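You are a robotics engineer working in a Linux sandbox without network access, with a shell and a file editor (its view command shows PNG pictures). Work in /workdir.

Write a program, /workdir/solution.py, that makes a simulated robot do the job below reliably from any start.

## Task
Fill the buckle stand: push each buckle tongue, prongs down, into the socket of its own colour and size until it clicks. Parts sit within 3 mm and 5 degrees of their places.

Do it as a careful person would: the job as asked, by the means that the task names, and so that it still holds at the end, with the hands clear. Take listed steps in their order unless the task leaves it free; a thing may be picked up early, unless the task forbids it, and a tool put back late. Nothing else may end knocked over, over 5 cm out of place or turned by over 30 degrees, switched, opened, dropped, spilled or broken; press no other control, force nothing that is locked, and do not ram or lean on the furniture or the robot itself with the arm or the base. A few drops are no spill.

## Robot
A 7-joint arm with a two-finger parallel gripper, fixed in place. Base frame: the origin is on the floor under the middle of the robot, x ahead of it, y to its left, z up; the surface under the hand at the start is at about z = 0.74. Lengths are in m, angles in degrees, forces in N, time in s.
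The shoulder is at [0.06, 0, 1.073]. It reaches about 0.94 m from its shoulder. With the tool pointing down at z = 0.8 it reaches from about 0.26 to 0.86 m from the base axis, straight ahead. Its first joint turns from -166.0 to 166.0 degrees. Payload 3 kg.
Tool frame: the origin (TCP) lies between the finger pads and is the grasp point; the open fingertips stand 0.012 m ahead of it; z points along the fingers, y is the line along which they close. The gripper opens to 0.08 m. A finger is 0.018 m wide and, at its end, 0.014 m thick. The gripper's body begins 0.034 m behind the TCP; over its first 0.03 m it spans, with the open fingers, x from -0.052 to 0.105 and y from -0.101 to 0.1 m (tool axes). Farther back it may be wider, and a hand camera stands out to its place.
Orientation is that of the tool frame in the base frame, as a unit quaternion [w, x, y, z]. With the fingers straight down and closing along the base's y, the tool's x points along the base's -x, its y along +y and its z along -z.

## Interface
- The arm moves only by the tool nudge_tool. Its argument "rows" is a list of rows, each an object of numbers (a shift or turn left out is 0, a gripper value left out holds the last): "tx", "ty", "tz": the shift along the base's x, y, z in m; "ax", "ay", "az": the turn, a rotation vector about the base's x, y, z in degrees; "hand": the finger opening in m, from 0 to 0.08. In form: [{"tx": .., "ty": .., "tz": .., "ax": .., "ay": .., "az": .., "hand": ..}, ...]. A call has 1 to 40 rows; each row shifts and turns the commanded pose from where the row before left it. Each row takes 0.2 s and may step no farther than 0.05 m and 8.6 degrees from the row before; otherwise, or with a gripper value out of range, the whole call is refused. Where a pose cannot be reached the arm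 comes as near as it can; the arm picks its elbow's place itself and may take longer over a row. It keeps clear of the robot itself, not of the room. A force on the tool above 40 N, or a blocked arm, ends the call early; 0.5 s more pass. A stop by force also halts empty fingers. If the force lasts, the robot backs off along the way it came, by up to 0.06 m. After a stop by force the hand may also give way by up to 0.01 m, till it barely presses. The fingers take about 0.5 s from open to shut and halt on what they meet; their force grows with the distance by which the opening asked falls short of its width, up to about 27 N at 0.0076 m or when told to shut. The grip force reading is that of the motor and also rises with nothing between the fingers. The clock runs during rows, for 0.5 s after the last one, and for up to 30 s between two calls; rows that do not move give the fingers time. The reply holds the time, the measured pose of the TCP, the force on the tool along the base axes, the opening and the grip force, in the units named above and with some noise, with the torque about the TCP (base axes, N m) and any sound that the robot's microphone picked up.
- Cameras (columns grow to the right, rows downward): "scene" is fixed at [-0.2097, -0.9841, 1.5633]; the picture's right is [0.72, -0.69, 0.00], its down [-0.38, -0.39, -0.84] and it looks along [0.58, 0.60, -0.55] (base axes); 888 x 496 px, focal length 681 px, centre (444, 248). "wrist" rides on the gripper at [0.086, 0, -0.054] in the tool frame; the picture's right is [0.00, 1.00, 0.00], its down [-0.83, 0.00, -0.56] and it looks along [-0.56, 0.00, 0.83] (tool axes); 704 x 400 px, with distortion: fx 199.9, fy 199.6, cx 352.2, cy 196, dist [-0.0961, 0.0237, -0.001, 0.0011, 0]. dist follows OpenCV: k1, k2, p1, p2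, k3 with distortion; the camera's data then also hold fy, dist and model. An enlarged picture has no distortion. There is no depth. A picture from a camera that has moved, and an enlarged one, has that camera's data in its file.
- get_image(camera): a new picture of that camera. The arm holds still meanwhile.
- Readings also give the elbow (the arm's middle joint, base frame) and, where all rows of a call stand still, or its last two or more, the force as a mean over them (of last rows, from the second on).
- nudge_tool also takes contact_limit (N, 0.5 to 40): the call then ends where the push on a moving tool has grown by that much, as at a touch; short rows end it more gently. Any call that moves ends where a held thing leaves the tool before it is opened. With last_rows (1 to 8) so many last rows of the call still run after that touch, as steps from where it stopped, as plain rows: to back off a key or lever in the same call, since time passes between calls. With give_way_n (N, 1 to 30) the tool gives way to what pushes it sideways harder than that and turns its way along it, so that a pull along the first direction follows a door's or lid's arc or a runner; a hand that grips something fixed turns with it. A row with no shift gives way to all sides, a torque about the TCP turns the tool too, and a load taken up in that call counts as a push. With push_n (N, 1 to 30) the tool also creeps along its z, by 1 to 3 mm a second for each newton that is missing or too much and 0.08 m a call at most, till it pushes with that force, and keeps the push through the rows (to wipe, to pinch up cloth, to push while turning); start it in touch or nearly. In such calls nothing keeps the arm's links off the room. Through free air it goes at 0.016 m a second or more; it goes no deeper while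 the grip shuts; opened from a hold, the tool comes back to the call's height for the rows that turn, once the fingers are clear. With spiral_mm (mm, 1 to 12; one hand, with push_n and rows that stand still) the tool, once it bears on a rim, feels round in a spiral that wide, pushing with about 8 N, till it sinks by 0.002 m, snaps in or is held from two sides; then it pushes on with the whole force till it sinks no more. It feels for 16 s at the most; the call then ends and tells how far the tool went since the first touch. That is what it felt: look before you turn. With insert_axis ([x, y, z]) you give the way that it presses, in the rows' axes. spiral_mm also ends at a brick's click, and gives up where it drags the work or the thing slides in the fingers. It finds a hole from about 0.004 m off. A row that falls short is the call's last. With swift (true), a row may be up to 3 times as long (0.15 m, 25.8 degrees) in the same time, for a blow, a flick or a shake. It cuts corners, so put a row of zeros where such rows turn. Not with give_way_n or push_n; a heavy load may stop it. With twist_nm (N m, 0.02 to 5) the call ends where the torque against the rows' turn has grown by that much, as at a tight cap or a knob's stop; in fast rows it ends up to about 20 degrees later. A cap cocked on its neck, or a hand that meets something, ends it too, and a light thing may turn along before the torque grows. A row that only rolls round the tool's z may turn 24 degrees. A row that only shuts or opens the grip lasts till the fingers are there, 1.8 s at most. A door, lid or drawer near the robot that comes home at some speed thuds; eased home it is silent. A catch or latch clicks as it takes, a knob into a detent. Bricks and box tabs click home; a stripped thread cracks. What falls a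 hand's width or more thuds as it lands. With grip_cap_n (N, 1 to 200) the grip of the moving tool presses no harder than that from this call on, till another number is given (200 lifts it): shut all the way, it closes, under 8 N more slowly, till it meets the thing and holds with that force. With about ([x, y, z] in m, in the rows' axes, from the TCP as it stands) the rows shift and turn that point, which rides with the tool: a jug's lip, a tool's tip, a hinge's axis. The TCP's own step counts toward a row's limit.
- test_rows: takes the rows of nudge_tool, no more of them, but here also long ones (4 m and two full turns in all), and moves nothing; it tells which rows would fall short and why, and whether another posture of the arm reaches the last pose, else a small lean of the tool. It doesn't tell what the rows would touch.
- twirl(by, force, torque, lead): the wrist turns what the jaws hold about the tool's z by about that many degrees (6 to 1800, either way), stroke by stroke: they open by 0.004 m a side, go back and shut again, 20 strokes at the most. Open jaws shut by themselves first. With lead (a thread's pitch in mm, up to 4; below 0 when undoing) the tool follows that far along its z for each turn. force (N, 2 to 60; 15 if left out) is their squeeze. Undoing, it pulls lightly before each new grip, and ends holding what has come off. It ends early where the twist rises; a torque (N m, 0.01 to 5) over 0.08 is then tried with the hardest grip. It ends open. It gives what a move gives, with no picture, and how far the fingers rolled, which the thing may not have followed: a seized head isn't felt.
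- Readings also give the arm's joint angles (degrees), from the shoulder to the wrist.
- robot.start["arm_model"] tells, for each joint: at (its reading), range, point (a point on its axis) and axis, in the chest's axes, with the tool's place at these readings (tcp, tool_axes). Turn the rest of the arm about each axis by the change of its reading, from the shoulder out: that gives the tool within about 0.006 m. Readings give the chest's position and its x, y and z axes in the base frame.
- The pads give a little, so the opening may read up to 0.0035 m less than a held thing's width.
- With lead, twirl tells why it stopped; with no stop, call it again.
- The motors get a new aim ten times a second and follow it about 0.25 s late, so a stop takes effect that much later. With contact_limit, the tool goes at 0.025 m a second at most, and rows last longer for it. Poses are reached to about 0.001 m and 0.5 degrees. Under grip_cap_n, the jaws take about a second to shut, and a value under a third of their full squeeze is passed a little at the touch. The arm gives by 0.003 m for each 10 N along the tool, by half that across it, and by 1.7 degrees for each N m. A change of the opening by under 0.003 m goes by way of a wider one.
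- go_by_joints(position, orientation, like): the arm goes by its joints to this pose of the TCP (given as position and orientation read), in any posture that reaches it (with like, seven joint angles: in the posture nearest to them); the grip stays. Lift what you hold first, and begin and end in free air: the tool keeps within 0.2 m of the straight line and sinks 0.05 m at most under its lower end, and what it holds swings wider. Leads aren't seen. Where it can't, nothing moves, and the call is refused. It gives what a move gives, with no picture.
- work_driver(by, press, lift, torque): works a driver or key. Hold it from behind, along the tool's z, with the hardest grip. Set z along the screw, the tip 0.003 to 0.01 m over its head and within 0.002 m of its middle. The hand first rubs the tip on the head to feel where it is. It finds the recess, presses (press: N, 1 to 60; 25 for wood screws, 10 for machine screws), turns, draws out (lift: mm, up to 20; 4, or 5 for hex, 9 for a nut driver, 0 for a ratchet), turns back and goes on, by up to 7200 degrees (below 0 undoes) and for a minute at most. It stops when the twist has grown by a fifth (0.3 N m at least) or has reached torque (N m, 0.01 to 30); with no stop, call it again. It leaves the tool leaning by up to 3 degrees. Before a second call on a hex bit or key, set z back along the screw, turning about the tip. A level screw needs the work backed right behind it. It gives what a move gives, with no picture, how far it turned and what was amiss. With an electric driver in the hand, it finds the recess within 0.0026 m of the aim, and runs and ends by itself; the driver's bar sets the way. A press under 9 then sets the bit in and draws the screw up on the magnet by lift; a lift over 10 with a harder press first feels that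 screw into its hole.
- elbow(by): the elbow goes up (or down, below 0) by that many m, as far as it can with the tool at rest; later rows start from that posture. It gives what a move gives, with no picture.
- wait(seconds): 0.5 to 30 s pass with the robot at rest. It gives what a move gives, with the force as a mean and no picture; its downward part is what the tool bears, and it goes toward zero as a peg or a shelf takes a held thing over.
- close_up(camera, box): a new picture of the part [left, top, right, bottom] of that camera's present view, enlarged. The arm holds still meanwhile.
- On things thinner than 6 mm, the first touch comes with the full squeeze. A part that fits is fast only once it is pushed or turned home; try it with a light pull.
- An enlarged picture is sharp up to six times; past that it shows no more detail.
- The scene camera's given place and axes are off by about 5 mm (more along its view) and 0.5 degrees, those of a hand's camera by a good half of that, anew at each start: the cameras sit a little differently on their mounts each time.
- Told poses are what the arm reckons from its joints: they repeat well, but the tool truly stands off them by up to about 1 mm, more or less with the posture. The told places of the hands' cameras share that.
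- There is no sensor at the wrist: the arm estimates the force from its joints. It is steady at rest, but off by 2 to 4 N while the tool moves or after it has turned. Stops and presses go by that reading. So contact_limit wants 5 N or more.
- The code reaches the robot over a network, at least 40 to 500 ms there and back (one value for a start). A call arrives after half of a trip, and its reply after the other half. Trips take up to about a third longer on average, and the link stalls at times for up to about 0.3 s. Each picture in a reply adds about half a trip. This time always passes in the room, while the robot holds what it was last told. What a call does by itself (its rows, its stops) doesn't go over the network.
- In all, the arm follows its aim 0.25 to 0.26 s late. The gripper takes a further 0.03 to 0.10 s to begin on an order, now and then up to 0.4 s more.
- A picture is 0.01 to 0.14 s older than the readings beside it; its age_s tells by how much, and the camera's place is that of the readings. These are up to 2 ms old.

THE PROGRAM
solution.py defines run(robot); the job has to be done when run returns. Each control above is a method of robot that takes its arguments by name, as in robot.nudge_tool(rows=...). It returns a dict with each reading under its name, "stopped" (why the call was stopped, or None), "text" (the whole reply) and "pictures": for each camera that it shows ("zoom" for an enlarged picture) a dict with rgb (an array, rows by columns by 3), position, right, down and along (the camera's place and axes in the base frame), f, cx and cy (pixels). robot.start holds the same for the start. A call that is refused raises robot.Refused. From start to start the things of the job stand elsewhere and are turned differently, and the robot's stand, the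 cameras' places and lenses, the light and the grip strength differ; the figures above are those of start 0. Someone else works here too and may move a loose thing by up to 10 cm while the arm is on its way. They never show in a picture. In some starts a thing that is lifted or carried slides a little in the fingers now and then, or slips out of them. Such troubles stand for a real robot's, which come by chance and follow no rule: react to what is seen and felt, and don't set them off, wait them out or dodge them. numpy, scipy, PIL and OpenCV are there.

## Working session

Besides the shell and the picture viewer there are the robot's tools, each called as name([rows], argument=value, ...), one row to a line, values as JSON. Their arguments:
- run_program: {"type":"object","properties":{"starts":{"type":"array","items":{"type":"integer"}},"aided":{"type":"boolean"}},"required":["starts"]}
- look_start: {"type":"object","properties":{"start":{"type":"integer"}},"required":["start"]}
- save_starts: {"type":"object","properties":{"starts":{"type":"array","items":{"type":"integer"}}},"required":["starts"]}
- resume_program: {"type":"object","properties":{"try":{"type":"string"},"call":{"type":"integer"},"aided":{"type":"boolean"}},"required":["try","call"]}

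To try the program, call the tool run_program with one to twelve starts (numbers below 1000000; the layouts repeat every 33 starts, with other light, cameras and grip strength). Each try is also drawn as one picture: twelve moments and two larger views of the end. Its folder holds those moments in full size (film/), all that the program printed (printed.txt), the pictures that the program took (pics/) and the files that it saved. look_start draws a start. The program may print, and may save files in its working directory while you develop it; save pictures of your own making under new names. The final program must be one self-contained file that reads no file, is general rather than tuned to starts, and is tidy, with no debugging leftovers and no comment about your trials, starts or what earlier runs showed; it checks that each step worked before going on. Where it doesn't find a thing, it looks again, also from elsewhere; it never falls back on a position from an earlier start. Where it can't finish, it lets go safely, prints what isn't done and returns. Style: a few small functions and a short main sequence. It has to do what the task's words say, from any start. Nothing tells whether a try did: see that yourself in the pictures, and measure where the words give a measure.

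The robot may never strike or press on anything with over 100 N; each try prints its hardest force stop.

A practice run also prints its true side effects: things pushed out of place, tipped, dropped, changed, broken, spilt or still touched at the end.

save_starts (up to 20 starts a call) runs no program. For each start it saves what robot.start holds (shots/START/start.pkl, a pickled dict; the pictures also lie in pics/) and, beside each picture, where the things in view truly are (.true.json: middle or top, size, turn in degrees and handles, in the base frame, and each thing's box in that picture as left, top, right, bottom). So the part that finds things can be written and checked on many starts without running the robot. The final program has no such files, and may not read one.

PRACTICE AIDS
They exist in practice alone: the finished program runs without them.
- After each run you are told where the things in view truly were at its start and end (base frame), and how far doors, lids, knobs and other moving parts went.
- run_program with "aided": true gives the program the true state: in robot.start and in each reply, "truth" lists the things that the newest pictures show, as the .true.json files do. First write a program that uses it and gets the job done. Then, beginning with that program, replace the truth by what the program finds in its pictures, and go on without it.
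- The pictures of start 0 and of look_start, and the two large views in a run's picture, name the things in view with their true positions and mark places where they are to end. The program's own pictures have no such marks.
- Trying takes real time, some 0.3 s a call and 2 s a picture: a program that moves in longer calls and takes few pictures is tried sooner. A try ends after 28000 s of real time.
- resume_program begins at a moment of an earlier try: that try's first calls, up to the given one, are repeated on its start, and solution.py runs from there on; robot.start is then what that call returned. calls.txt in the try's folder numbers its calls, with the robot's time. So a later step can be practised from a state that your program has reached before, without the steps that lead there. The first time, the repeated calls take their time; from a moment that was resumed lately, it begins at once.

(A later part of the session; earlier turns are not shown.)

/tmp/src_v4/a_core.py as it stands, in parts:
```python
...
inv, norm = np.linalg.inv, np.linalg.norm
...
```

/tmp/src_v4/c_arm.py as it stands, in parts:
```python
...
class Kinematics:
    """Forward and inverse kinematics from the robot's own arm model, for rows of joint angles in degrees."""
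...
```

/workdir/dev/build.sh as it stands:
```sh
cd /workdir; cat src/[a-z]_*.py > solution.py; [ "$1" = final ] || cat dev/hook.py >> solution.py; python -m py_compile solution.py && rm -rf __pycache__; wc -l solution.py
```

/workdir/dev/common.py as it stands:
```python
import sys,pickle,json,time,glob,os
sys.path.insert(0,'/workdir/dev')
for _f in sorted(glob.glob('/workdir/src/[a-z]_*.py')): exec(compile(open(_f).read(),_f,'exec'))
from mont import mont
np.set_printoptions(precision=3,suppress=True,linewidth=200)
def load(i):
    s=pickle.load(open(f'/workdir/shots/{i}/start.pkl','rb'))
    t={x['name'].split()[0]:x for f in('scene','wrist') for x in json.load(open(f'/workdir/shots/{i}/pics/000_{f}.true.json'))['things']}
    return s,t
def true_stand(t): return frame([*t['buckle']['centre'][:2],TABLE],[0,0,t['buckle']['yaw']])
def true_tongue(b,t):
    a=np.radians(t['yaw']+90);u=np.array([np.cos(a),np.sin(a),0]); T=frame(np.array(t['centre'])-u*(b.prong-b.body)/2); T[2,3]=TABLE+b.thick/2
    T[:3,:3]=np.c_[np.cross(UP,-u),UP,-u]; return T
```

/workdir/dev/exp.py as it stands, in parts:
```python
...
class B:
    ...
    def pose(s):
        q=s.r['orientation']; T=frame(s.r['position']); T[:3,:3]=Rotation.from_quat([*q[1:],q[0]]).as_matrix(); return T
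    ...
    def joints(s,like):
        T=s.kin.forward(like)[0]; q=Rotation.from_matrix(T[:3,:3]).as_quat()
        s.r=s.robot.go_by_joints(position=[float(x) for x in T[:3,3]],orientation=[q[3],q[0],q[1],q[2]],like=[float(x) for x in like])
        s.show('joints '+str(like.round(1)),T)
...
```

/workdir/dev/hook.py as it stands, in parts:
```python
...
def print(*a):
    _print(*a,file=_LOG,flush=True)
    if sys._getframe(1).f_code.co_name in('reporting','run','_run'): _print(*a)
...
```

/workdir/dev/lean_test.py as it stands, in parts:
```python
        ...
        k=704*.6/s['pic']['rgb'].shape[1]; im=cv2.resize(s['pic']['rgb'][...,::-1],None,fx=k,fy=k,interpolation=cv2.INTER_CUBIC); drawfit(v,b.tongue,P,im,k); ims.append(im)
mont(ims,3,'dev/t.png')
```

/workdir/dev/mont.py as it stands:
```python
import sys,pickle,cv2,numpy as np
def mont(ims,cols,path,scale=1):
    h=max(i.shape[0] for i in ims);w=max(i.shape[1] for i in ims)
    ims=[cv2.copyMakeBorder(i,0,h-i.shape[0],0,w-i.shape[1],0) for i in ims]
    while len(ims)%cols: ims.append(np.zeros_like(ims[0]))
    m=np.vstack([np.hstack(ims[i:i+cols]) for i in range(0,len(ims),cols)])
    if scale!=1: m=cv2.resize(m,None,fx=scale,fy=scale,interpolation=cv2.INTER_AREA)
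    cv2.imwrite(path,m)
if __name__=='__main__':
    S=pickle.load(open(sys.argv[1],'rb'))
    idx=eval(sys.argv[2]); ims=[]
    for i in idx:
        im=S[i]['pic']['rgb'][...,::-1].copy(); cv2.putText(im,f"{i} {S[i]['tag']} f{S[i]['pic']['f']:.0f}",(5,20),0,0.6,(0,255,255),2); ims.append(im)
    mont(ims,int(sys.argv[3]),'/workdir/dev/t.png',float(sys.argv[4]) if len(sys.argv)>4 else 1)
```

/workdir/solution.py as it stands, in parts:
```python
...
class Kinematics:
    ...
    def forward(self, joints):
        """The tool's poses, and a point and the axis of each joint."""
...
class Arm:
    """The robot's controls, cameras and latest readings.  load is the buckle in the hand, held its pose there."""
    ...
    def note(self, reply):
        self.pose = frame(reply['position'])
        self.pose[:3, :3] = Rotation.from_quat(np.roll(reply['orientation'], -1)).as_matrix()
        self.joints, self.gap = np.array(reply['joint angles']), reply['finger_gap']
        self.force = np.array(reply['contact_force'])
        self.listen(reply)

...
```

```bash
cd /workdir; head -48 runs/029_start118/log.txt | cut -c1-250; sed -n 3,8p runs/029_start118/calls.txt
```

```text
   2 scene survey/survey/find_f fit stand 0.93 moved [ 0.1 -0.1  0.1] [-0. -0. -0.]
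3 REFUSED [ 54 -19  50 140  26  60  80]
4 REFUSED [ 54 -29  56 139  31  63  87]
5 REFUSED [ 54 -33  60 139  34  64  91]
6 t7 survey/survey/lookou/travel/swing/swing/swing/move 1x{tx0.0235, ty0.0143, tz0.0001, ax-1.2039, ay1.916, az1.8378} p[-0.1553 0.3842 1.0406] e[-0.3 -0.1 -0.1] F[-1.6 1.6 0.2] g0.0801 q[ 40 -52 68 137 50 77 79]   
7 REFUSED [ 54 -29  56 139  31  63  87]
8 t8 survey/survey/lookou/travel/swing/swing/swing/move 1x{tx0.0252, ty0.0132, tz-0.0042, ax-1.2897, ay1.8326, az1.7433} p[-0.1303 0.3973 1.0372] e[-0.5 -0.1 0.7] F[-0.6 -0.4 0.6] g0.0801 q[ 29 -64 69 135 60 88 66]   
9 REFUSED [ 54 -19  50 140  26  60  80]
10 REFUSED [ 41 -41  59 138  43  74  73]
11 t10 survey/survey/lookou/travel/swing/swing/swing/move 2x{tx0.0144, ty0.0021, tz0.0138, ax0.2875, ay1.2337, az0.4161} p[-0.1016 0.4015 1.0641] e[-0.5 -0.2 0. ] F[-2. 0.5 -1. ] g0.0801 q[ 16 -82 63 134 69 108 54]   
12 REFUSED [ 54 -19  50 140  26  60  80]
13 t12 survey/survey/lookou/travel/swing/swing/swing/move 2x{tx0.0122, ty0.0084, tz-0.0243, ax-1.6529, ay0.4779, az1.3011} p[-0.0766 0.4178 1.0155] e[ 0. -0.6 -0. ] F[-2.2 -0.3 0.5] g0.0801 q[ 5 -97 65 133 80 121 45]   
14 REFUSED [ 56  -5  34 135  16  57  66]
15 REFUSED [ 31 -51  50 134  48  89  55]
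16 REFUSED [ 18 -74  58 133  64 105  50]
17 t14 survey/survey/lookou/travel/swing/swing/swing/move 4x{ty-0.0046, tz0.0233, ax1.5921, ay0.6132, az0.1272} p[-0.0763 0.4177 1.0185] e[ 0.5 17.8 -90.1] F[-1.2 -0.1 2.3] g0.0801 q[ 4 -97 65 133 79 121 45]   ["out of reach, approached as far as the
18 REFUSED [ 31 -51  50 134  48  89  55]
19 t15 survey/survey/lookou/travel/swing/swing/swing/move 2x{tx0.0228, ty0.0017, tz0.0169, ax0.6976, ay1.1766} p[-0.0688 0.4182 1.024 ] e[ -37.7 15. -118.3] F[-1.3 -0.1 0.7] g0.0801 q[ 3 -98 64 133 80 123 43]   ["out of reach, approached as far as th
20 REFUSED [ 56  -5  34 135  16  57  66]
21 REFUSED [ 30 -51  49 134  48  90  54]
22 t16 survey/survey/lookou/travel/swing/swing/swing/move 1x{tx0.0083, ty-0.0016, tz0.0046, ax0.0967, ay0.2704, az-0.5089} p[-0.0689 0.4182 1.0239] e[ -46.1 16.6 -123. ] F[-0.8 0.5 0.5] g0.0801 q[ 3 -98 64 133 80 123 43]   ["out of reach, approached 
23 REFUSED [ 56  -5  34 135  16  57  66]
24 t18 survey/survey/lookou/travel/swing/swing/swing/move 6x{tx0.008, ty0.0109, tz-0.0261, ax-1.206, ay-0.2306, az1.3768} p[-0.0213 0.4836 0.8676] e[ -46.7 16.8 -122.8] F[ 0.1 -0.4 -0.8] g0.0801 q[ -7 -94 86 123 86 109 34]   
25 REFUSED [ 60   6  21 127   6  52  52]
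26 REFUSED [ 26 -44  54 125  46  80  43]
27 REFUSED [ 10 -69  70 124  66  95  38]
28 t20 survey/survey/lookou/travel/swing/swing/swing/move 5x{tx-0.0224, ty0.0025, tz0.0155, ax1.7699, ay-1.0921, az1.4272} p[-0.1326 0.4966 0.9448] e[ -46.1 17.1 -123.1] F[-1.4 0.1 0.3] g0.0801 q[ 6 -80 84 119 75 94 44]   
29 REFUSED [ 26 -44  54 125  46  80  43]
30 t22 survey/survey/lookou/travel/swing/swing/swing/move 5x{tx0.0118, ty-0.0023, tz0.0221, ax1.5858, ay0.8933, az0.0896} p[-0.0739 0.4847 1.0558] e[ -46.6 16.9 -122.4] F[-1. -2.3 -0.3] g0.0801 q[ 5 -81 68 125 74 101 35]   
31 REFUSED [ 60   6  21 127   6  52  52]
32 REFUSED [ 33 -38  45 126  40  76  43]
33 t24 survey/survey/lookou/travel/swing/swing/swing/move 2x{tx0.0257, ty-0.0013, tz0.0098, ax1.0963, ay0.8917, az-0.9955} p[-0.0221 0.4819 1.0749] e[ -46.1 16.8 -123. ] F[-2.2 0.5 0.2] g0.0801 q[ -6 -95 60 127 83 115 28]   
34 REFUSED [ 60   6  21 127   6  52  52]
35 t26 survey/survey/lookou/travel/swing/swing/swing/move 9x{tx0.0115, ty0.0056, tz-0.0259, ax-1.6777, ay-0.3294, az0.5682} p[0.0165 0.5003 0.9875] e[-110.9 -15. 22.3] F[-1.4 -0.8 0.4] g0.0801 q[ -6 -84 75 127 79 100 24]   ["out of reach, approached 
36 REFUSED [ 64  16  10 118  -4  46  37]
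37 REFUSED [ 29 -34  43 122  38  73  30]
38 REFUSED [ 11 -59  59 125  58  87  27]
39 t29 survey/survey/lookou/travel/swing/swing/swing/move 9x{tx-0.0151, ty-0.0034, tz0.0222, ax1.8144, ay-0.3347, az0.3151} p[-0.1192 0.4697 1.1877] e[-111.1 -15.1 22.9] F[-0.4 -0.5 0.2] g0.0801 q[ 10 -82 54 120 71 101 38]   
40 REFUSED [ 29 -34  43 122  38  73  30]
41 t31 survey/survey/lookou/travel/swing/swing/swing/move 4x{tx0.0222, ty0.0002, tz0.0161, ax1.2447, ay0.7537, az0.289} p[-0.0655 0.4712 1.2268] e[-146. -14.5 -2.3] F[-3.2 -0.2 0.1] g0.0801 q[ -7 -92 43 120 82 118 28]   ["out of reach, approached as 
42 REFUSED [ 64  16  10 118  -4  46  37]
43 REFUSED [ 28 -38  26 119  39  82  33]
44 t32 survey/survey/lookou/travel/swing/swing/swing/move 5x{tx0.0167, ty-0.0122, tz0.0187, ax1.3011, ay1.1544, az-2.3801} p[-0.0657 0.4712 1.2268] e[-229.8 46.3 -95.6] F[-4.1 0.4 0.7] g0.0801 q[ -7 -92 43 120 82 118 28]   ["out of reach, approached 
45 REFUSED [ 64  16  10 118  -4  46  37]
46 t35 survey/survey/lookou/travel/swing/swing/swing/move 14x{tx0.0047, ty0.0099, tz-0.0273, ax-1.6676, ay-0.9803, az1.4393} p[-0.0235 0.5602 0.9808] e[-252.9 -3.5 40.8] F[-1.4 -0.2 0.7] g0.0801 q[ -8 -91 76 118 84 97 14]   ["out of reach, approached
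   47 wrist survey/survey fit stand 0.52 moved [ 0.1 -0.1  0.1] [ 0.  -0.1 -0. ]
48 REFUSED [-14 -87  80 128  99  92   4]
49 REFUSED [-11 -89  78 123  91  94   9]
3 6.8 s nudge_tool
4 8.3 s nudge_tool
5 10.4 s nudge_tool
6 12.5 s nudge_tool
7 13.9 s nudge_tool
8 14.9 s nudge_tool
```

View /workdir/runs/029_start118/film.png

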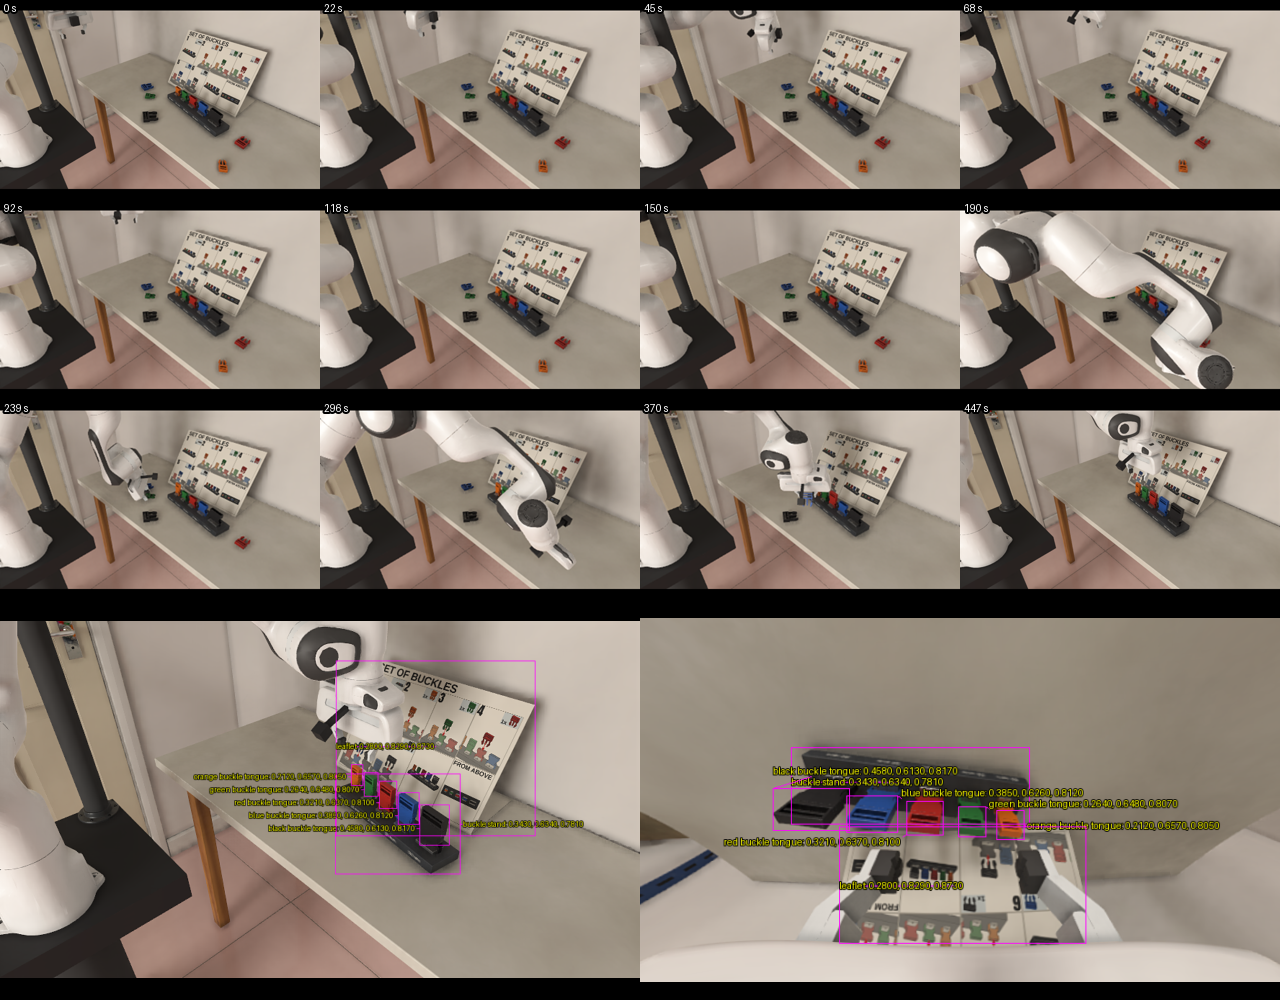

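```bash
cd /workdir; grep -c REFUSED runs/0[12]*/log.txt | grep -v ":0"; for r in 020_start52; do head -14 runs/$r/log.txt | cut -c1-200; done; python - <<'E'
exec(open('/workdir/dev/common.py').read())
for i in sorted(int(x) for x in os.listdir('shots')):
    s,t=load(i); print(i,np.round(s['joint angles']).astype(int),np.array(s['position']),np.array(s['elbow']),np.array(s['chest position']),np.array(s['pictures']['scene']['position']))
E
```

```text
runs/014_start11/log.txt:20
runs/014_start28/log.txt:3
runs/019_start11/log.txt:4
runs/019_start28/log.txt:3
runs/025_start4/log.txt:1
runs/029_start118/log.txt:137
runs/029_start127/log.txt:3
   2 scene survey/survey/find_f fit stand 0.96 moved [ 0.3 -0.2  0.5] [-0.1 -0.  -0. ]
3 t6 survey/survey/lookou/travel/swing [ 62 1 20 133 3 48 61] p[0.128 0.4989 0.9742] e[0.2 0.1 0.1] F[ 0. -1.5 0.8] g0.0801 q[ 56 1 26 133 3 48 60]   
4 t7 survey/survey/lookou/travel/swing [ 64 15 10 119 -4 46 36] p[0.2189 0.5603 0.9401] e[-0.2 0.1 0.1] F[ 0.5 -0.6 -0.7] g0.0801 q[ 64 15 10 119 -4 46 36]   
   5 wrist survey/survey fit stand 0.80 moved [-0. -0.  0.] [-0.   0.1  0. ]
6 t10 survey/survey/lookou/travel/swing [ 64 16 8 117 -3 46 9] p[0.244 0.5602 0.9404] e[-0.3 -0.1 0.2] F[ 0.8 -0.9 -0.7] g0.0801 q[ 62 16 10 117 -4 46 9]   
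7 t11 survey/survey/lookou/travel/swing [ 64 18 6 116 -3 47 -19] p[0.2692 0.5603 0.9402] e[ 0.1 -0.3 0.2] F[-0.1 -0.4 -1.7] g0.0801 q[ 64 18 6 116 -2 47 -19]   
   8 wrist survey/survey fit stand 0.89 moved [ 0. -0. -0.] [-0.1  0.   0. ]
9 t14 survey/survey/lookou/travel/swing [ 64 19 4 113 -2 48 -47] p[0.2939 0.5605 0.9395] e[ 0.1 -0.1 -0.3] F[ 0.4 -1.4 -0.5] g0.0801 q[ 62 19 6 113 -2 48 -47]   
10 t15 survey/survey/lookou/travel/swing [ 63 20 2 111 -1 48 -75] p[0.3185 0.561 0.94 ] e[-0.6 0.1 -0. ] F[-0.7 -0.1 -1.5] g0.0801 q[ 61 20 5 111 -2 48 -74]   
   11 wrist survey/survey fit stand 0.44 moved [-0.6  2.1 -4.8] [-0.1 -0.1 -0.1]
   13 wrist survey/survey/spot_t guess green 0.89 at [0.1051 0.5689 0.745 ] up [ 0.  1. -0.] yaw -49.8 
   14 wrist survey/survey/spot_t guess blue 0.48 at [0.03   0.617  0.7481] up [-0.  1.  0.] yaw -16.6 
   15 wrist survey/survey/spot_t guess black 0.15 at [0.2955 0.7158 0.7468] up [0. 1. 0.] yaw -10.0 
   16 wrist survey/survey/spot_t guess black 0.73 at [0.2291 0.461  0.7484] up [-0.  1. -0.] yaw -35.4 
0 [ 26 -35   0 152   0  63  26] [0.377 0.152 1.069] [-0.044 -0.05   1.378] [0.    0.    1.073] [-0.21  -0.984  1.563]
1 [ 56  -2   0 126   0  56  56] [0.352 0.435 1.039] [0.1   0.059 1.392] [-0.    -0.     1.073] [ 0.657 -0.275  1.614]
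2 [-73 -30  -1 157   0  53 -73] [ 0.161 -0.345  1.018] [0.033 0.083 1.388] [ 0.    -0.     1.073] [-0.537 -0.626  1.403]
3 [-43  -3  -2 129   0  54 -45] [ 0.421 -0.361  1.029] [ 0.104 -0.045  1.393] [-0.     0.     1.073] [0.148 0.385 1.482]
4 [-16 -29 -18 149 -10  59 -26] [ 0.38  -0.217  1.054] [-0.026 -0.002  1.388] [-0.    -0.     1.073] [ 0.031 -0.784  1.381]
5 [ 66 -15  20 140   6  55  82] [0.082 0.45  1.039] [0.031 0.003 1.398] [0.    0.    1.073] [ 0.645 -0.147  1.617]
6 [ 12 -10 -24 127  -4  62  -9] [ 0.544 -0.112  1.081] [ 0.087 -0.029  1.397] [-0.    -0.     1.073] [-0.183  0.347  1.826]
7 [ 54  -2   0 127   0  55  55] [0.361 0.428 1.029] [0.103 0.061 1.391] [-0.    -0.     1.073] [-0.521  0.788  1.806]
8 [ 60  -6   0 137   0  49  60] [0.298 0.419 0.997] [0.085 0.045 1.396] [0.    0.    1.073] [ 0.671 -0.769  2.196]
9 [ 79  -7   0 139   0  48  79] [0.151 0.463 0.991] [0.069 0.044 1.397] [-0.     0.     1.073] [ 0.516 -0.358  1.628]
10 [ 18 -16   1 145   0  51  19] [0.468 0.139 1.014] [ 0.053 -0.001  1.4  ] [ 0.    -0.     1.073] [ 0.737 -0.506  1.43 ]
11 [ 78 -14   3 145   1  50  80] [0.128 0.43  1.007] [0.056 0.002 1.4  ] [-0.     0.     1.073] [ 0.739 -0.238  1.47 ]
12 [ 63 -26  36 144  18  59  87] [-0.022  0.41   1.048] [-0.019 -0.048  1.386] [0.    0.    1.073] [ 0.532 -0.292  1.61 ]
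13 [ -5 -20  -2 137  -1  63  -7] [ 0.494 -0.058  1.089] [ 0.03  -0.     1.398] [-0.    -0.     1.073] [ 0.904 -0.832  1.645]
14 [ -5 -19 -11 143  -4  56 -13] [ 0.47  -0.121  1.043] [ 0.031 -0.014  1.398] [-0.    -0.     1.073] [-0.05   0.433  1.383]
15 [ 76 -29   8 155   5  54  80] [0.099 0.365 1.024] [ 0.028 -0.078  1.389] [ 0.    -0.     1.073] [ 0.617 -0.353  1.565]
16 [ 33 -18   2 141   1  58  34] [0.417 0.246 1.055] [ 0.04  -0.01   1.399] [ 0.    -0.     1.073] [ 0.743 -0.521  1.469]
17 [ 23  -7   0 132   0  54  23] [0.514 0.192 1.032] [0.102 0.018 1.396] [-0.    -0.     1.073] [ 0.167 -0.827  1.871]
18 [ -5 -36  -1 157  -1  59  -5] [ 0.397 -0.035  1.042] [-0.06   0.009  1.377] [0.    0.    1.073] [ 0.802 -0.494  1.442]
19 [ 56 -16  -7 141  -2  55  51] [0.352 0.334 1.04 ] [ 0.064 -0.012  1.399] [ 0.    -0.     1.073] [0.866 0.194 1.442]
20 [ 70 -32  30 150  18  60  87] [-0.018  0.375  1.047] [-0.016 -0.085  1.379] [-0.     0.     1.073] [ 0.616 -0.155  1.639]
21 [ -8 -30  -1 159  -1  51  -9] [ 0.409 -0.057  1.004] [-0.024  0.011  1.388] [-0.    -0.     1.073] [ 0.357 -0.865  1.38 ]
22 [-91 -16  -2 148  -1  48 -92] [ 0.039 -0.42   0.994] [0.057 0.007 1.4  ] [-0.    -0.     1.073] [0.585 0.21  1.366]
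23 [ 54 -10   1 134   0  56  54] [0.337 0.39  1.047] [0.074 0.021 1.399] [-0.    -0.     1.073] [ 0.808 -0.537  1.321]
24 [ 39 -17   0 144   0  53  39] [0.393 0.271 1.027] [ 0.048 -0.01   1.399] [-0.     0.     1.073] [ 0.72  -0.58   1.724]
25 [ 26 -27 -54 146 -27  54  -9] [ 0.43  -0.21   1.003] [-0.    -0.103  1.377] [-0.     0.     1.073] [0.057 0.39  1.425]
26 [  2 -18   1 137   0  62   3] [0.505 0.024 1.08 ] [0.041 0.    1.399] [-0.    -0.     1.073] [ 0.187 -0.948  1.86 ]
27 [-12 -28  -1 155  -1  53 -13] [ 0.42  -0.087  1.021] [-0.014  0.014  1.391] [-0.    -0.     1.073] [ 0.34  -0.84   1.489]
28 [ 64 -25  24 141  11  63  81] [0.057 0.418 1.079] [ 0.001 -0.045  1.391] [ 0.    -0.     1.073] [ 0.597 -0.389  1.423]
29 [-21 -30  -1 155   0  55 -22] [ 0.399 -0.135  1.03 ] [-0.021  0.03   1.388] [-0.     0.     1.073] [-0.526 -0.656  1.45 ]
30 [-84   1  -1 128   0  51 -85] [ 0.104 -0.523  1.005] [ 0.067 -0.085  1.388] [ 0.    -0.     1.073] [0.364 0.163 1.523]
31 [  9 -22   1 139   0  63   9] [0.48  0.071 1.087] [ 0.019 -0.005  1.397] [-0.     0.     1.073] [ 0.348 -1.012  1.374]
32 [ 12 -14 -26 142  -8  52  -9] [ 0.492 -0.119  1.016] [ 0.06  -0.038  1.397] [0.    0.    1.073] [-0.151  0.3    1.343]
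```

```bash
cd /workdir; bash dev/build.sh final; cat >> solution.py <<'E'


def run(robot):
    np.set_printoptions(precision=3, suppress=True, linewidth=200)
    arm = Arm(robot)
    print(arm.joints, arm.pose[:3, 3], robot.start['elbow'])
    def go(tag, q, like=True):
        goal = arm.model.forward(np.array([q], float))[0][0]
        turn = np.roll(Rotation.from_matrix(goal[:3, :3]).as_quat(), 1)
        try:
            r = robot.go_by_joints(position=goal[:3, 3].tolist(), orientation=turn.tolist(), **({'like': list(map(float, q))} if like else {}))
            arm.note(r); print(tag, 'OK', arm.joints, r['stopped']); return True
        except robot.Refused as e:
            print(tag, 'REFUSED', e)
    q0 = arm.joints.copy()
    go('same', q0)
    go('first', [54, -19, 50, 140, 26, 60, 80])
    go('first nolike', [54, -19, 50, 140, 26, 60, 80], False)
    go('last', [64, 16, 10, 118, -4, 46, 37])
    go('j1+10', q0 + [10, 0, 0, 0, 0, 0, 0])
    go('j1-10', q0 + [-10, 0, 0, 0, 0, 0, 0])
    go('last', [64, 16, 10, 118, -4, 46, 37])
    r = robot.elbow(by=0.1); print(r['text']); arm.note(r)
    go('last', [64, 16, 10, 118, -4, 46, 37])
E
python -m py_compile solution.py; rm -rf __pycache__
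```

```text
1048 solution.py
```

run_program(starts=[118], aided=true)

```text
start 118: the program ran to its end; ended at 5 s after 9 calls; force stops 0; side effects: none; picture: runs/030_start118/film.png
truly, at the start (base frame, m): buckle stand middle [0.343, 0.634, 0.781], turned -10.0 degrees; orange buckle tongue middle [0.596, 0.465, 0.746], turned 38.0 degrees; green buckle tongue middle [0.107, 0.568, 0.746], turned -50.0 degrees; red buckle tongue middle [0.589, 0.616, 0.747], turned -4.0 degrees; blue buckle tongue middle [0.03, 0.617, 0.747], turned -17.0 degrees; black buckle tongue middle [0.228, 0.46, 0.748], turned -36.0 degrees
truly, at the end (base frame, m): buckle stand middle [0.343, 0.634, 0.781], turned -10.0 degrees; orange buckle tongue middle [0.596, 0.465, 0.746], turned 38.0 degrees; green buckle tongue middle [0.107, 0.568, 0.746], turned -50.0 degrees; red buckle tongue middle [0.589, 0.616, 0.747], turned -4.0 degrees; blue buckle tongue middle [0.03, 0.617, 0.747], turned -17.0 degrees; black buckle tongue middle [0.228, 0.46, 0.748], turned -36.0 degrees
[ 54.5 -37.8  62.8 139.   36.5  65.5  94.3] [-0.178  0.37   1.041] [-0.0951, -0.0909, 1.3462]
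same OK [ 54.5 -37.8  62.8 139.   36.5  65.5  94.3] None
first REFUSED it found no way there; nothing moved
first nolike REFUSED it found no way there; nothing moved
last REFUSED it found no way there; nothing moved
j1+10 OK [ 64.6 -37.9  62.8 139.1  36.5  65.4  94.3] None
j1-10 REFUSED it found no way there; nothing moved
last REFUSED it found no way there; nothing moved
clock: 4.4
position: [-0.239, 0.3227, 1.0403]
orientation: [0.001, -0.088, 0.996, 0.002]
contact_force: [-1.1, -1.2, 0.4]
torque: [0.24, -0.08, -0.05]
finger_gap: 0.0801
grip_force: 0.2
joint angles: [92.1, -21.3, 39.2, 141.0, 15.7, 56.7, 110.5]
elbow: [0.0101, -0.0568, 1.3908]
out of reach, approached as far as the arm can: row 1
chest position: [0.0, 0.0002, 1.073]
chest axes: [[1.0, 0.0, 0.0001], [0.0, 1.0, 0.0], [-0.0001, 0.0, 1.0]]
last REFUSED it found no way there; nothing moved
```

```bash
cd /workdir; bash dev/build.sh final; python - <<'E'
exec(open('/workdir/dev/common.py').read())
ims=[]
for i in (0,8,17,24,26,13):
    s,t=load(i); im=s['pictures']['scene']['rgb'][...,::-1]; im=cv2.resize(im,(660,int(660*im.shape[0]/im.shape[1]))); cv2.putText(im,str(i),(5,20),0,.7,(0,255,255),2); ims.append(im)
im=cv2.imread('runs/029_start118/pics/000_scene.png'); ims.append(cv2.resize(im,(660,int(660*im.shape[0]/im.shape[1]))))
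im=cv2.imread('runs/029_start118/pics/000_wrist.png'); ims.append(cv2.resize(im,(660,int(660*im.shape[0]/im.shape[1]))))
mont(ims,2,'dev/t.png'); print(json.load(open('runs/029_start118/pics/000_scene.json')))
E
```

```text
1048 solution.py
{'position': [0.7867, -0.0205, 1.3513], 'right': [0.6933, 0.7206, 0.0], 'down': [0.4187, -0.4028, -0.8139], 'along': [-0.5865, 0.5643, -0.581], 'f': 596.3, 'cx': 444.0, 'cy': 248.0, 'age_s': 0.081}
```

View /workdir/dev/t.png

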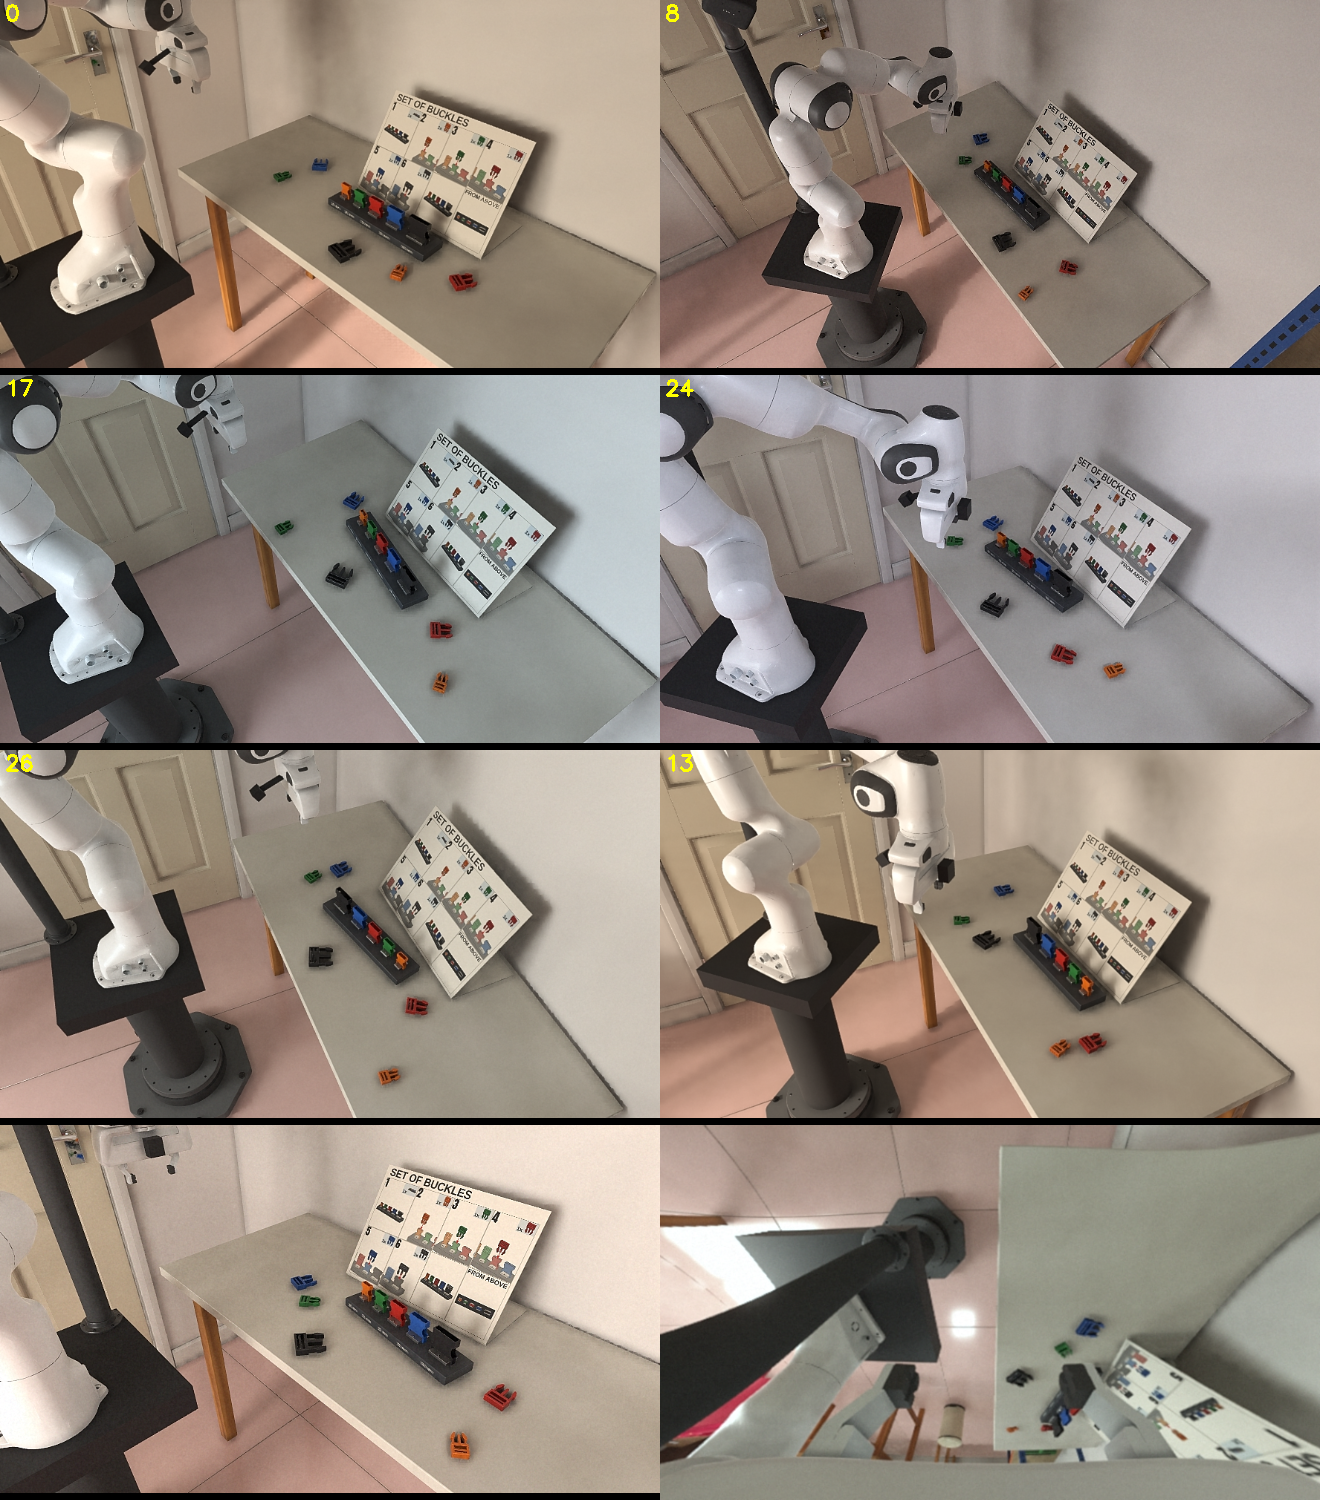

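```bash
cd /workdir; python - <<'E'
exec(open('/workdir/dev/common.py').read())
def ray(c,u,v): 
    d=np.array(c['right'])*(u-c['cx'])/c['f']+np.array(c['down'])*(v-c['cy'])/c['f']+c['along']; return np.array(c['position']),d
k=888/660
c=json.load(open('runs/029_start118/pics/000_scene.json'))
for cam,u,v in ((c,100*k,200*k),(load(26)[0]['pictures']['scene'],62*k,185*k)):
    o,d=ray(cam,u,v); print(o+d*(0.74-o[2])/d[2])
base=o+d*(0.74-o[2])/d[2]
o,d=ray(load(8)[0]['pictures']['scene'],(735-660)*k,40*k); t=((base-o)[:2]@d[:2])/(d[:2]@d[:2]); print('top',o+d*t)
K=Kinematics(load(19)[0])
for q in ([54.5,-37.8,62.8,139,36.5,65.5,94.3],[64.6,-37.9,62.8,139.1,36.5,65.4,94.3],[92.1,-21.3,39.2,141,15.7,56.7,110.5],[5,-97,65,133,80,121,45],[23,16,24,116,60,93,54],[70,-32,30,150,18,60,87],[155,43,-80,158,149,14,-101]):
    T,P,A=K.forward(np.array([q],float)); print(q,'elbow',P[0,3],'w5',P[0,4],'w6',P[0,5],'tcp',T[0,:3,3])
print(load(19)[0].keys())
E
grep -E "^(23[0-9]|24[0-2]) " runs/029_start118/log.txt | cut -c1-220; grep -E "^1(3[6-9]|4[0-9]) " runs/029_start127/log.txt | cut -c1-220; grep -B2 -A4 REFUSED runs/019_start11/log.txt | cut -c1-200
```

```text
[-0.147  0.156  0.74 ]
[-0.152  0.165  0.74 ]
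top [-0.153  0.164  1.422]
[54.5, -37.8, 62.8, 139, 36.5, 65.5, 94.3] elbow [-0.095 -0.091  1.346] w5 [-0.173  0.281  1.247] w6 [-0.173  0.281  1.247] tcp [-0.179  0.37   1.041]
[64.6, -37.9, 62.8, 139.1, 36.5, 65.4, 94.3] elbow [-0.077 -0.117  1.345] w5 [-0.218  0.236  1.247] w6 [-0.218  0.236  1.247] tcp [-0.239  0.322  1.04 ]
[92.1, -21.3, 39.2, 141, 15.7, 56.7, 110.5] elbow [ 0.01  -0.057  1.39 ] w5 [-0.195  0.246  1.247] w6 [-0.195  0.246  1.247] tcp [-0.239  0.322  1.04 ]
[5, -97, 65, 133, 80, 121, 45] elbow [-0.263  0.047  1.069] w5 [-0.108  0.367  1.235] w6 [-0.108  0.367  1.235] tcp [-0.078  0.418  1.018]
[23, 16, 24, 116, 60, 93, 54] elbow [0.194 0.093 1.356] w5 [0.417 0.357 1.169] w6 [0.417 0.357 1.169] tcp [0.269 0.485 1.06 ]
[70, -32, 30, 150, 18, 60, 87] elbow [-0.015 -0.086  1.379] w5 [-0.02   0.286  1.252] w6 [-0.02   0.286  1.252] tcp [-0.016  0.372  1.045]
[155, 43, -80, 158, 149, 14, -101] elbow [-0.11   0.169  1.294] w5 [0.157 0.284 1.03 ] w6 [0.157 0.284 1.03 ] tcp [0.321 0.271 0.877]
dict_keys(['stopped', 'text', 'clock', 'position', 'orientation', 'contact_force', 'torque', 'finger_gap', 'grip_force', 'joint angles', 'elbow', 'chest position', 'chest axes', 'pictures', 'arm_model'])
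230 REFUSED [  5 -30  31 102  93  98  56]
231 REFUSED [ -4 -52  34  94 109 101  57]
232 t174 pick/travel/swing/swing/swing/move 17x{tx-0.0129, ty-0.0012, tz0.0261, ax3.1116, ay-2.0933, az-0.411} p[-0.2878 0.5343 1.4906] e[-230.1 59.2 -99.7] F[-1.7 -0.7 0.6] g0.0451 q[-14 -74 37 85 125 104 58]   ["out of
233 REFUSED [  5 -30  31 102  93  98  56]
234 t175 pick/travel/swing/swing/swing/move 8x{tx0.028, ty-0.0008, tz-0.0086, ax-1.3144, ay2.4216, az-0.6974} p[-0.2859 0.5337 1.4893] e[-452.3 64.7 -32.4] F[-1.1 1.1 -1.7] g0.0451 q[-13 -75 37 86 125 104 58]   ["out of 
235 REFUSED [ 23  16  24 116  60  93  54]
236 t180 pick/travel/swing/swing/swing [ 5 -29 30 101 93 98 56] p[0.1694 0.4685 1.5258] e[-0.2 0.3 -0.1] F[-0.7 0.3 -1.7] g0.0451 q[ 5 -29 30 101 92 98 56]   
237 t183 pick/travel/swing/swing/swing [ 23 16 24 116 60 93 54] p[0.2739 0.4852 1.0616] e[ 0. -0.1 -0.4] F[-0.9 -0.5 -1.7] g0.0451 q[ 22 16 24 116 60 93 54]   
238 t184 pick/travel/swing [ 24 29 15 106 56 88 54] p[0.386 0.4742 0.9766] e[ 0.2 -0.1 -0.2] F[ 1.6 -1.4 -1.9] g0.0451 q[ 23 30 16 105 56 88 54]   
239 t185 pick/travel/swing [26 42 8 93 53 79 54] p[0.4982 0.4627 0.8908] e[ 0.5 -0.7 -0.8] F[ 0.2 0.6 -2.6] g0.0451 q[25 42 9 93 52 79 54]   
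240 t186 pick/travel/swing [28 55 2 77 48 66 54] p[0.6093 0.4528 0.8064] e[-0.4 0.3 0.1] F[-1.7 -0.9 -0.4] g0.0451 q[29 55 2 77 49 66 54]   
136 t194 travel/swing [ -3 26 -2 130 76 47 38] p[0.5769 0.034 0.8064] e[ 0.2 -0.3 0.1] F[ 0.5 1.2 -0.9] g0.0391 q[ -4 26 -2 130 75 47 38]   
137 t196 travel/swing [ 32 17 -26 144 93 40 3] p[0.5121 0.0952 0.8243] e[0.1 0.4 0.4] F[ 0.6 -0.6 0. ] g0.0391 q[ 30 16 -24 144 93 40 4]   
138 t198 travel/swing [ 74 10 -51 153 112 29 -32] p[0.4473 0.1554 0.8416] e[-0. 0.1 0.1] F[ 2.2 1.7 -0.5] g0.0391 q[ 70 9 -47 153 112 28 -32]   
139 t200 travel/swing [125 16 -78 155 131 13 -66] p[0.3826 0.2158 0.8586] e[-0. 0. -0.5] F[1.9 3.8 1.9] g0.0391 q[126 17 -78 155 131 13 -66]   
140 REFUSED [ 155   43  -80  158  149   14 -101]
141 t202 travel/swing/swing [140 30 -79 156 140 14 -83] p[0.3486 0.2448 0.8611] e[-0.2 -0.1 0.3] F[ 0.8 3.9 -0.3] g0.0391 q[142 32 -79 157 137 15 -78]   
142 REFUSED [ 155   43  -80  158  149   14 -101]
143 t203 travel/swing/swing/swing [149 37 -80 157 143 15 -90] p[0.3338 0.2605 0.8684] e[ 0. -0. 0.5] F[0.7 5. 0. ] g0.0391 q[150 39 -80 158 141 16 -85]   
144 REFUSED [ 155   43  -80  158  149   14 -101]
145 t205 travel/swing/swing/swing/move 3x{tx-0.0053, ty0.0052, tz0.0029, ax-1.7461, ay-2.6399, az3.4578} p[0.3175 0.2762 0.8772] e[-0.4 -0.1 0.5] F[-0.4 6.2 1.1] g0.0391 q[ 154 40 -81 157 154 12 -108]   
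146 t206 travel/swing [ 146 42 -79 153 150 22 -101] p[0.3535 0.3112 0.8769] e[ 0.3 -0.5 0.2] F[-0.1 4.9 2.2] g0.0391 q[ 145 41 -79 153 150 22 -103]   
149 t208 insert/push_h/align/move 3x{tx0.0164, ty0.0124, tz-0.0018, ax-0.313, ay0.2498} p[0.402 0.3484 0.8711] e[-0.4 -0.4 -0.1] F[1.1 3.7 0.5] g0.0391 q[131 43 -70 142 143 21 -98]  TIP [ 0.3 -0.4  5.9] sh 35.9 Fy 3.1 
   91 scene pick/find_t/spot_t guess red 0.98 at [0.8002 0.3504 0.7479] up [-0.  1. -0.] yaw -100.0 true [0.8, 0.352, 0.747] -100.0 90
92 t133 pick/grip 1x{hand0.0715} p[0.3642 0.5408 0.8596] e[ 0. 0.1 -0.5] F[-1.2 -0.9 -1.3] g0.0713 q[130 66 -59 113 135 4 -63]   
93 REFUSED [149  56 -57 133 138  -9 -63]
94 t135 pick/travel/swing/swing [140 61 -58 123 136 -2 -63] p[0.3045 0.4886 0.8587] e[ 0.3 -0.2 0.2] F[ 0. -0.5 0.3] g0.0713 q[141 62 -59 124 134 -1 -59]   
95 REFUSED [149  56 -57 133 138  -9 -63]
96 REFUSED [145  59 -58 128 136  -5 -61]
97 t138 pick/travel/swing/swing/swing/move 2x{tx-0.0134, ty-0.0149, tz0.0003, ax-1.0909, ay-0.428, az-0.4867} p[0.2838 0.4663 0.8592] e[6.3 7.4 0.2] F[ 0.8 -0.2 -1.4] g0.0713 q[142 58 -59 124 152 -6 -
98 REFUSED [149  56 -57 133 138  -9 -63]
99 t140 pick/travel/swing/swing/swing/move 2x{tx-0.0126, ty-0.0163, tz0.0003, ax-1.4698, ay-0.3973, az-0.3841} p[0.2839 0.4664 0.8593] e[31.6 40.1 -0.3] F[ 0.7 -0.4 -1.3] g0.0713 q[142 57 -59 124 152 
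100 t142 pick/travel/swing [123 41 -51 135 120 -3 -28] p[0.3612 0.3776 0.8463] e[0.2 0.2 0. ] F[-0.3 0.8 -1.2] g0.0713 q[124 41 -51 135 118 -3 -26]   
101 t144 pick/travel/swing [ 86 28 -41 134 99 18 7] p[0.47 0.3283 0.8331] e[ 0.3 -0.1 0.1] F[-3.5 0.9 -2.1] g0.0713 q[ 83 26 -37 134 99 16 6]   
102 t146 pick/travel/swing [ 47 33 -25 118 76 48 41] p[0.5786 0.2799 0.8195] e[ 0.1 0.4 -0.2] F[-1.5 0.4 -3.5] g0.0713 q[ 45 32 -24 118 75 47 42]   
```

```bash
cd /workdir; ls runs/029_start127/film; python - <<'E'
exec(open('/workdir/dev/common.py').read())
import re
# closest approach of the arm's line to the mast in all logged natural runs
K=Kinematics(load(0)[0]); M=np.array([-.15,.16])
rows=[]
for f in sorted(glob.glob('runs/0*/log.txt')):
    Q=[];tags=[]
    for l in open(f):
        m=re.search(r' q\[([-\d ]+)\]',l)
        if m: Q.append(np.array(m[1].split(),float)); tags.append(l[:50])
    if not Q: continue
    T,P,A=K.forward(np.array(Q)); 
    pts=np.concatenate([P[:,1][:,None]+(P[:,3]-P[:,1])[:,None]*np.linspace(0,1,8)[None,:,None],P[:,3][:,None]+(P[:,5]-P[:,3])[:,None]*np.linspace(0,1,8)[None,:,None]],1)
    d=norm(pts[...,:2]-M,axis=-1); i,j=np.unravel_index(d.argmin(),d.shape)
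    rows.append((d.min(),f.split('/')[1],j,Q[i],pts[i,j],tags[i]))
for r in sorted(rows,key=lambda r:r[0])[:22]: print('%.3f'%r[0],*r[1:])
E
```

```text
00_0s.png
01_24s.png
02_45s.png
03_68s.png
04_90s.png
05_108s.png
06_139s.png
07_165s.png
08_208s.png
09_261s.png
10_307s.png
11_372s.png
0.028 029_start118 12 [ 29. -64.  69. 135.  60.  88.  66.] [-0.178  0.158  1.245] 8 t8 survey/survey/lookou/travel/swing/swing/swing
0.055 029_start127 7 [ 154.   40.  -81.  157.  154.   12. -108.] [-0.096  0.167  1.307] 145 t205 travel/swing/swing/swing/move 3x{tx-0.005
0.066 019_start11 6 [142.  58. -59. 124. 152.  -6. -81.] [-0.099  0.201  1.186] 97 t138 pick/travel/swing/swing/swing/move 2x{tx-0
0.071 014_start11 6 [141.  60. -61. 126. 139.   5. -66.] [-0.097  0.207  1.179] 90 t128 pick/travel/swing/swing [140 59 -61 125 14
0.094 025_start11 6 [136.  63. -62. 119. 137.   6. -65.] [-0.081  0.223  1.167] 139 t212 travel/swing/swing [135 62 -61 118 140 5 
0.126 021_start7 6 [ 130.   41.  -55.  124.  142.   13. -103.] [-0.029  0.197  1.251] 43 t59 travel/swing/swing [ 129 40 -54 124 143 13 
0.130 019_start40 6 [ 129.   40.  -54.  125.  142.   13. -105.] [-0.025  0.196  1.254] 41 t56 insert/travel/swing [ 127 39 -53 124 143 12
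0.156 020_start52 7 [ 120.   32.  -39.  121.  139.   15. -122.] [-0.006  0.218  1.307] 43 t55 insert/travel/swing [ 119 32 -38 120 140 15
0.172 014_start28 7 [  -8.  -15.   78.  160. -133.   29.   24.] [0.007 0.089 1.383] 199 t285 insert/align/travel/swing [ -9 -16 80 159
0.176 025_start8 7 [ 122.   31.  -64.  140.  147.   21. -122.] [0.02  0.204 1.325] 41 t53 travel/swing/swing [ 120 30 -63 140 148 20 
0.177 022_start8 7 [ 122.   30.  -64.  140.  148.   21. -124.] [0.023 0.2   1.329] 42 t52 travel/swing/swing [ 120 29 -63 140 149 20 
0.181 020_start48 6 [110.  35. -32. 135. -69.  30. -28.] [0.025 0.205 1.261] 68 t78 pick/move 7x{tz-0.0036}{contact_limit8} p[0
0.182 019_start41 7 [ 121.   29.  -64.  141.  148.   21. -125.] [0.029 0.197 1.332] 43 t53 insert/travel/swing [ 119 28 -62 141 149 20
0.185 024_start8 7 [ 120.   29.  -63.  140.  148.   21. -125.] [0.031 0.198 1.331] 41 t57 travel/swing/swing [ 119 28 -62 140 149 21 
0.185 019_start38 6 [115.  33. -52. 123. 135.   2. -94.] [0.033 0.191 1.277] 41 t47 insert/travel/swing [113 32 -51 122 138 1 -
0.187 020_start57 5 [108.  43. -36. 118. -65.  21. -47.] [0.035 0.19  1.206] 69 t110 pick/move 1x{tx-0.0021, ty0.0032, tz-0.025
0.187 029_start123 5 [108.  43. -36. 118. -65.  21. -47.] [0.035 0.19  1.206] 65 t96 pick/move 1x{tx-0.0009, ty-0.0014, tz-0.025
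0.187 014_start12 11 [ 57. -21.  27. 145.  12.  59.  77.] [0.036 0.134 1.327] 3 t6 survey/survey/lookou/travel/swing [ 56 -21 28
0.187 025_start12 11 [ 57. -21.  27. 145.  12.  59.  77.] [0.036 0.134 1.327] 3 t5 survey/survey/lookou/travel/swing/swing [ 56 
0.188 019_start12 11 [ 57. -21.  27. 146.  12.  59.  78.] [0.036 0.133 1.324] 3 t5 survey/survey/lookou/travel/swing [ 56 -21 28
0.202 022_start1 4 [104.  52. -43. 110. 144.   3.  84.] [0.052 0.167 1.157] 327 t513 travel/swing/swing [104 52 -43 110 144 3 
0.202 021_start5 5 [107.  43. -50. 119. 136.   8. -98.] [0.05  0.187 1.212] 145 t162 travel/swing/swing [107 43 -51 119 136 8 
```

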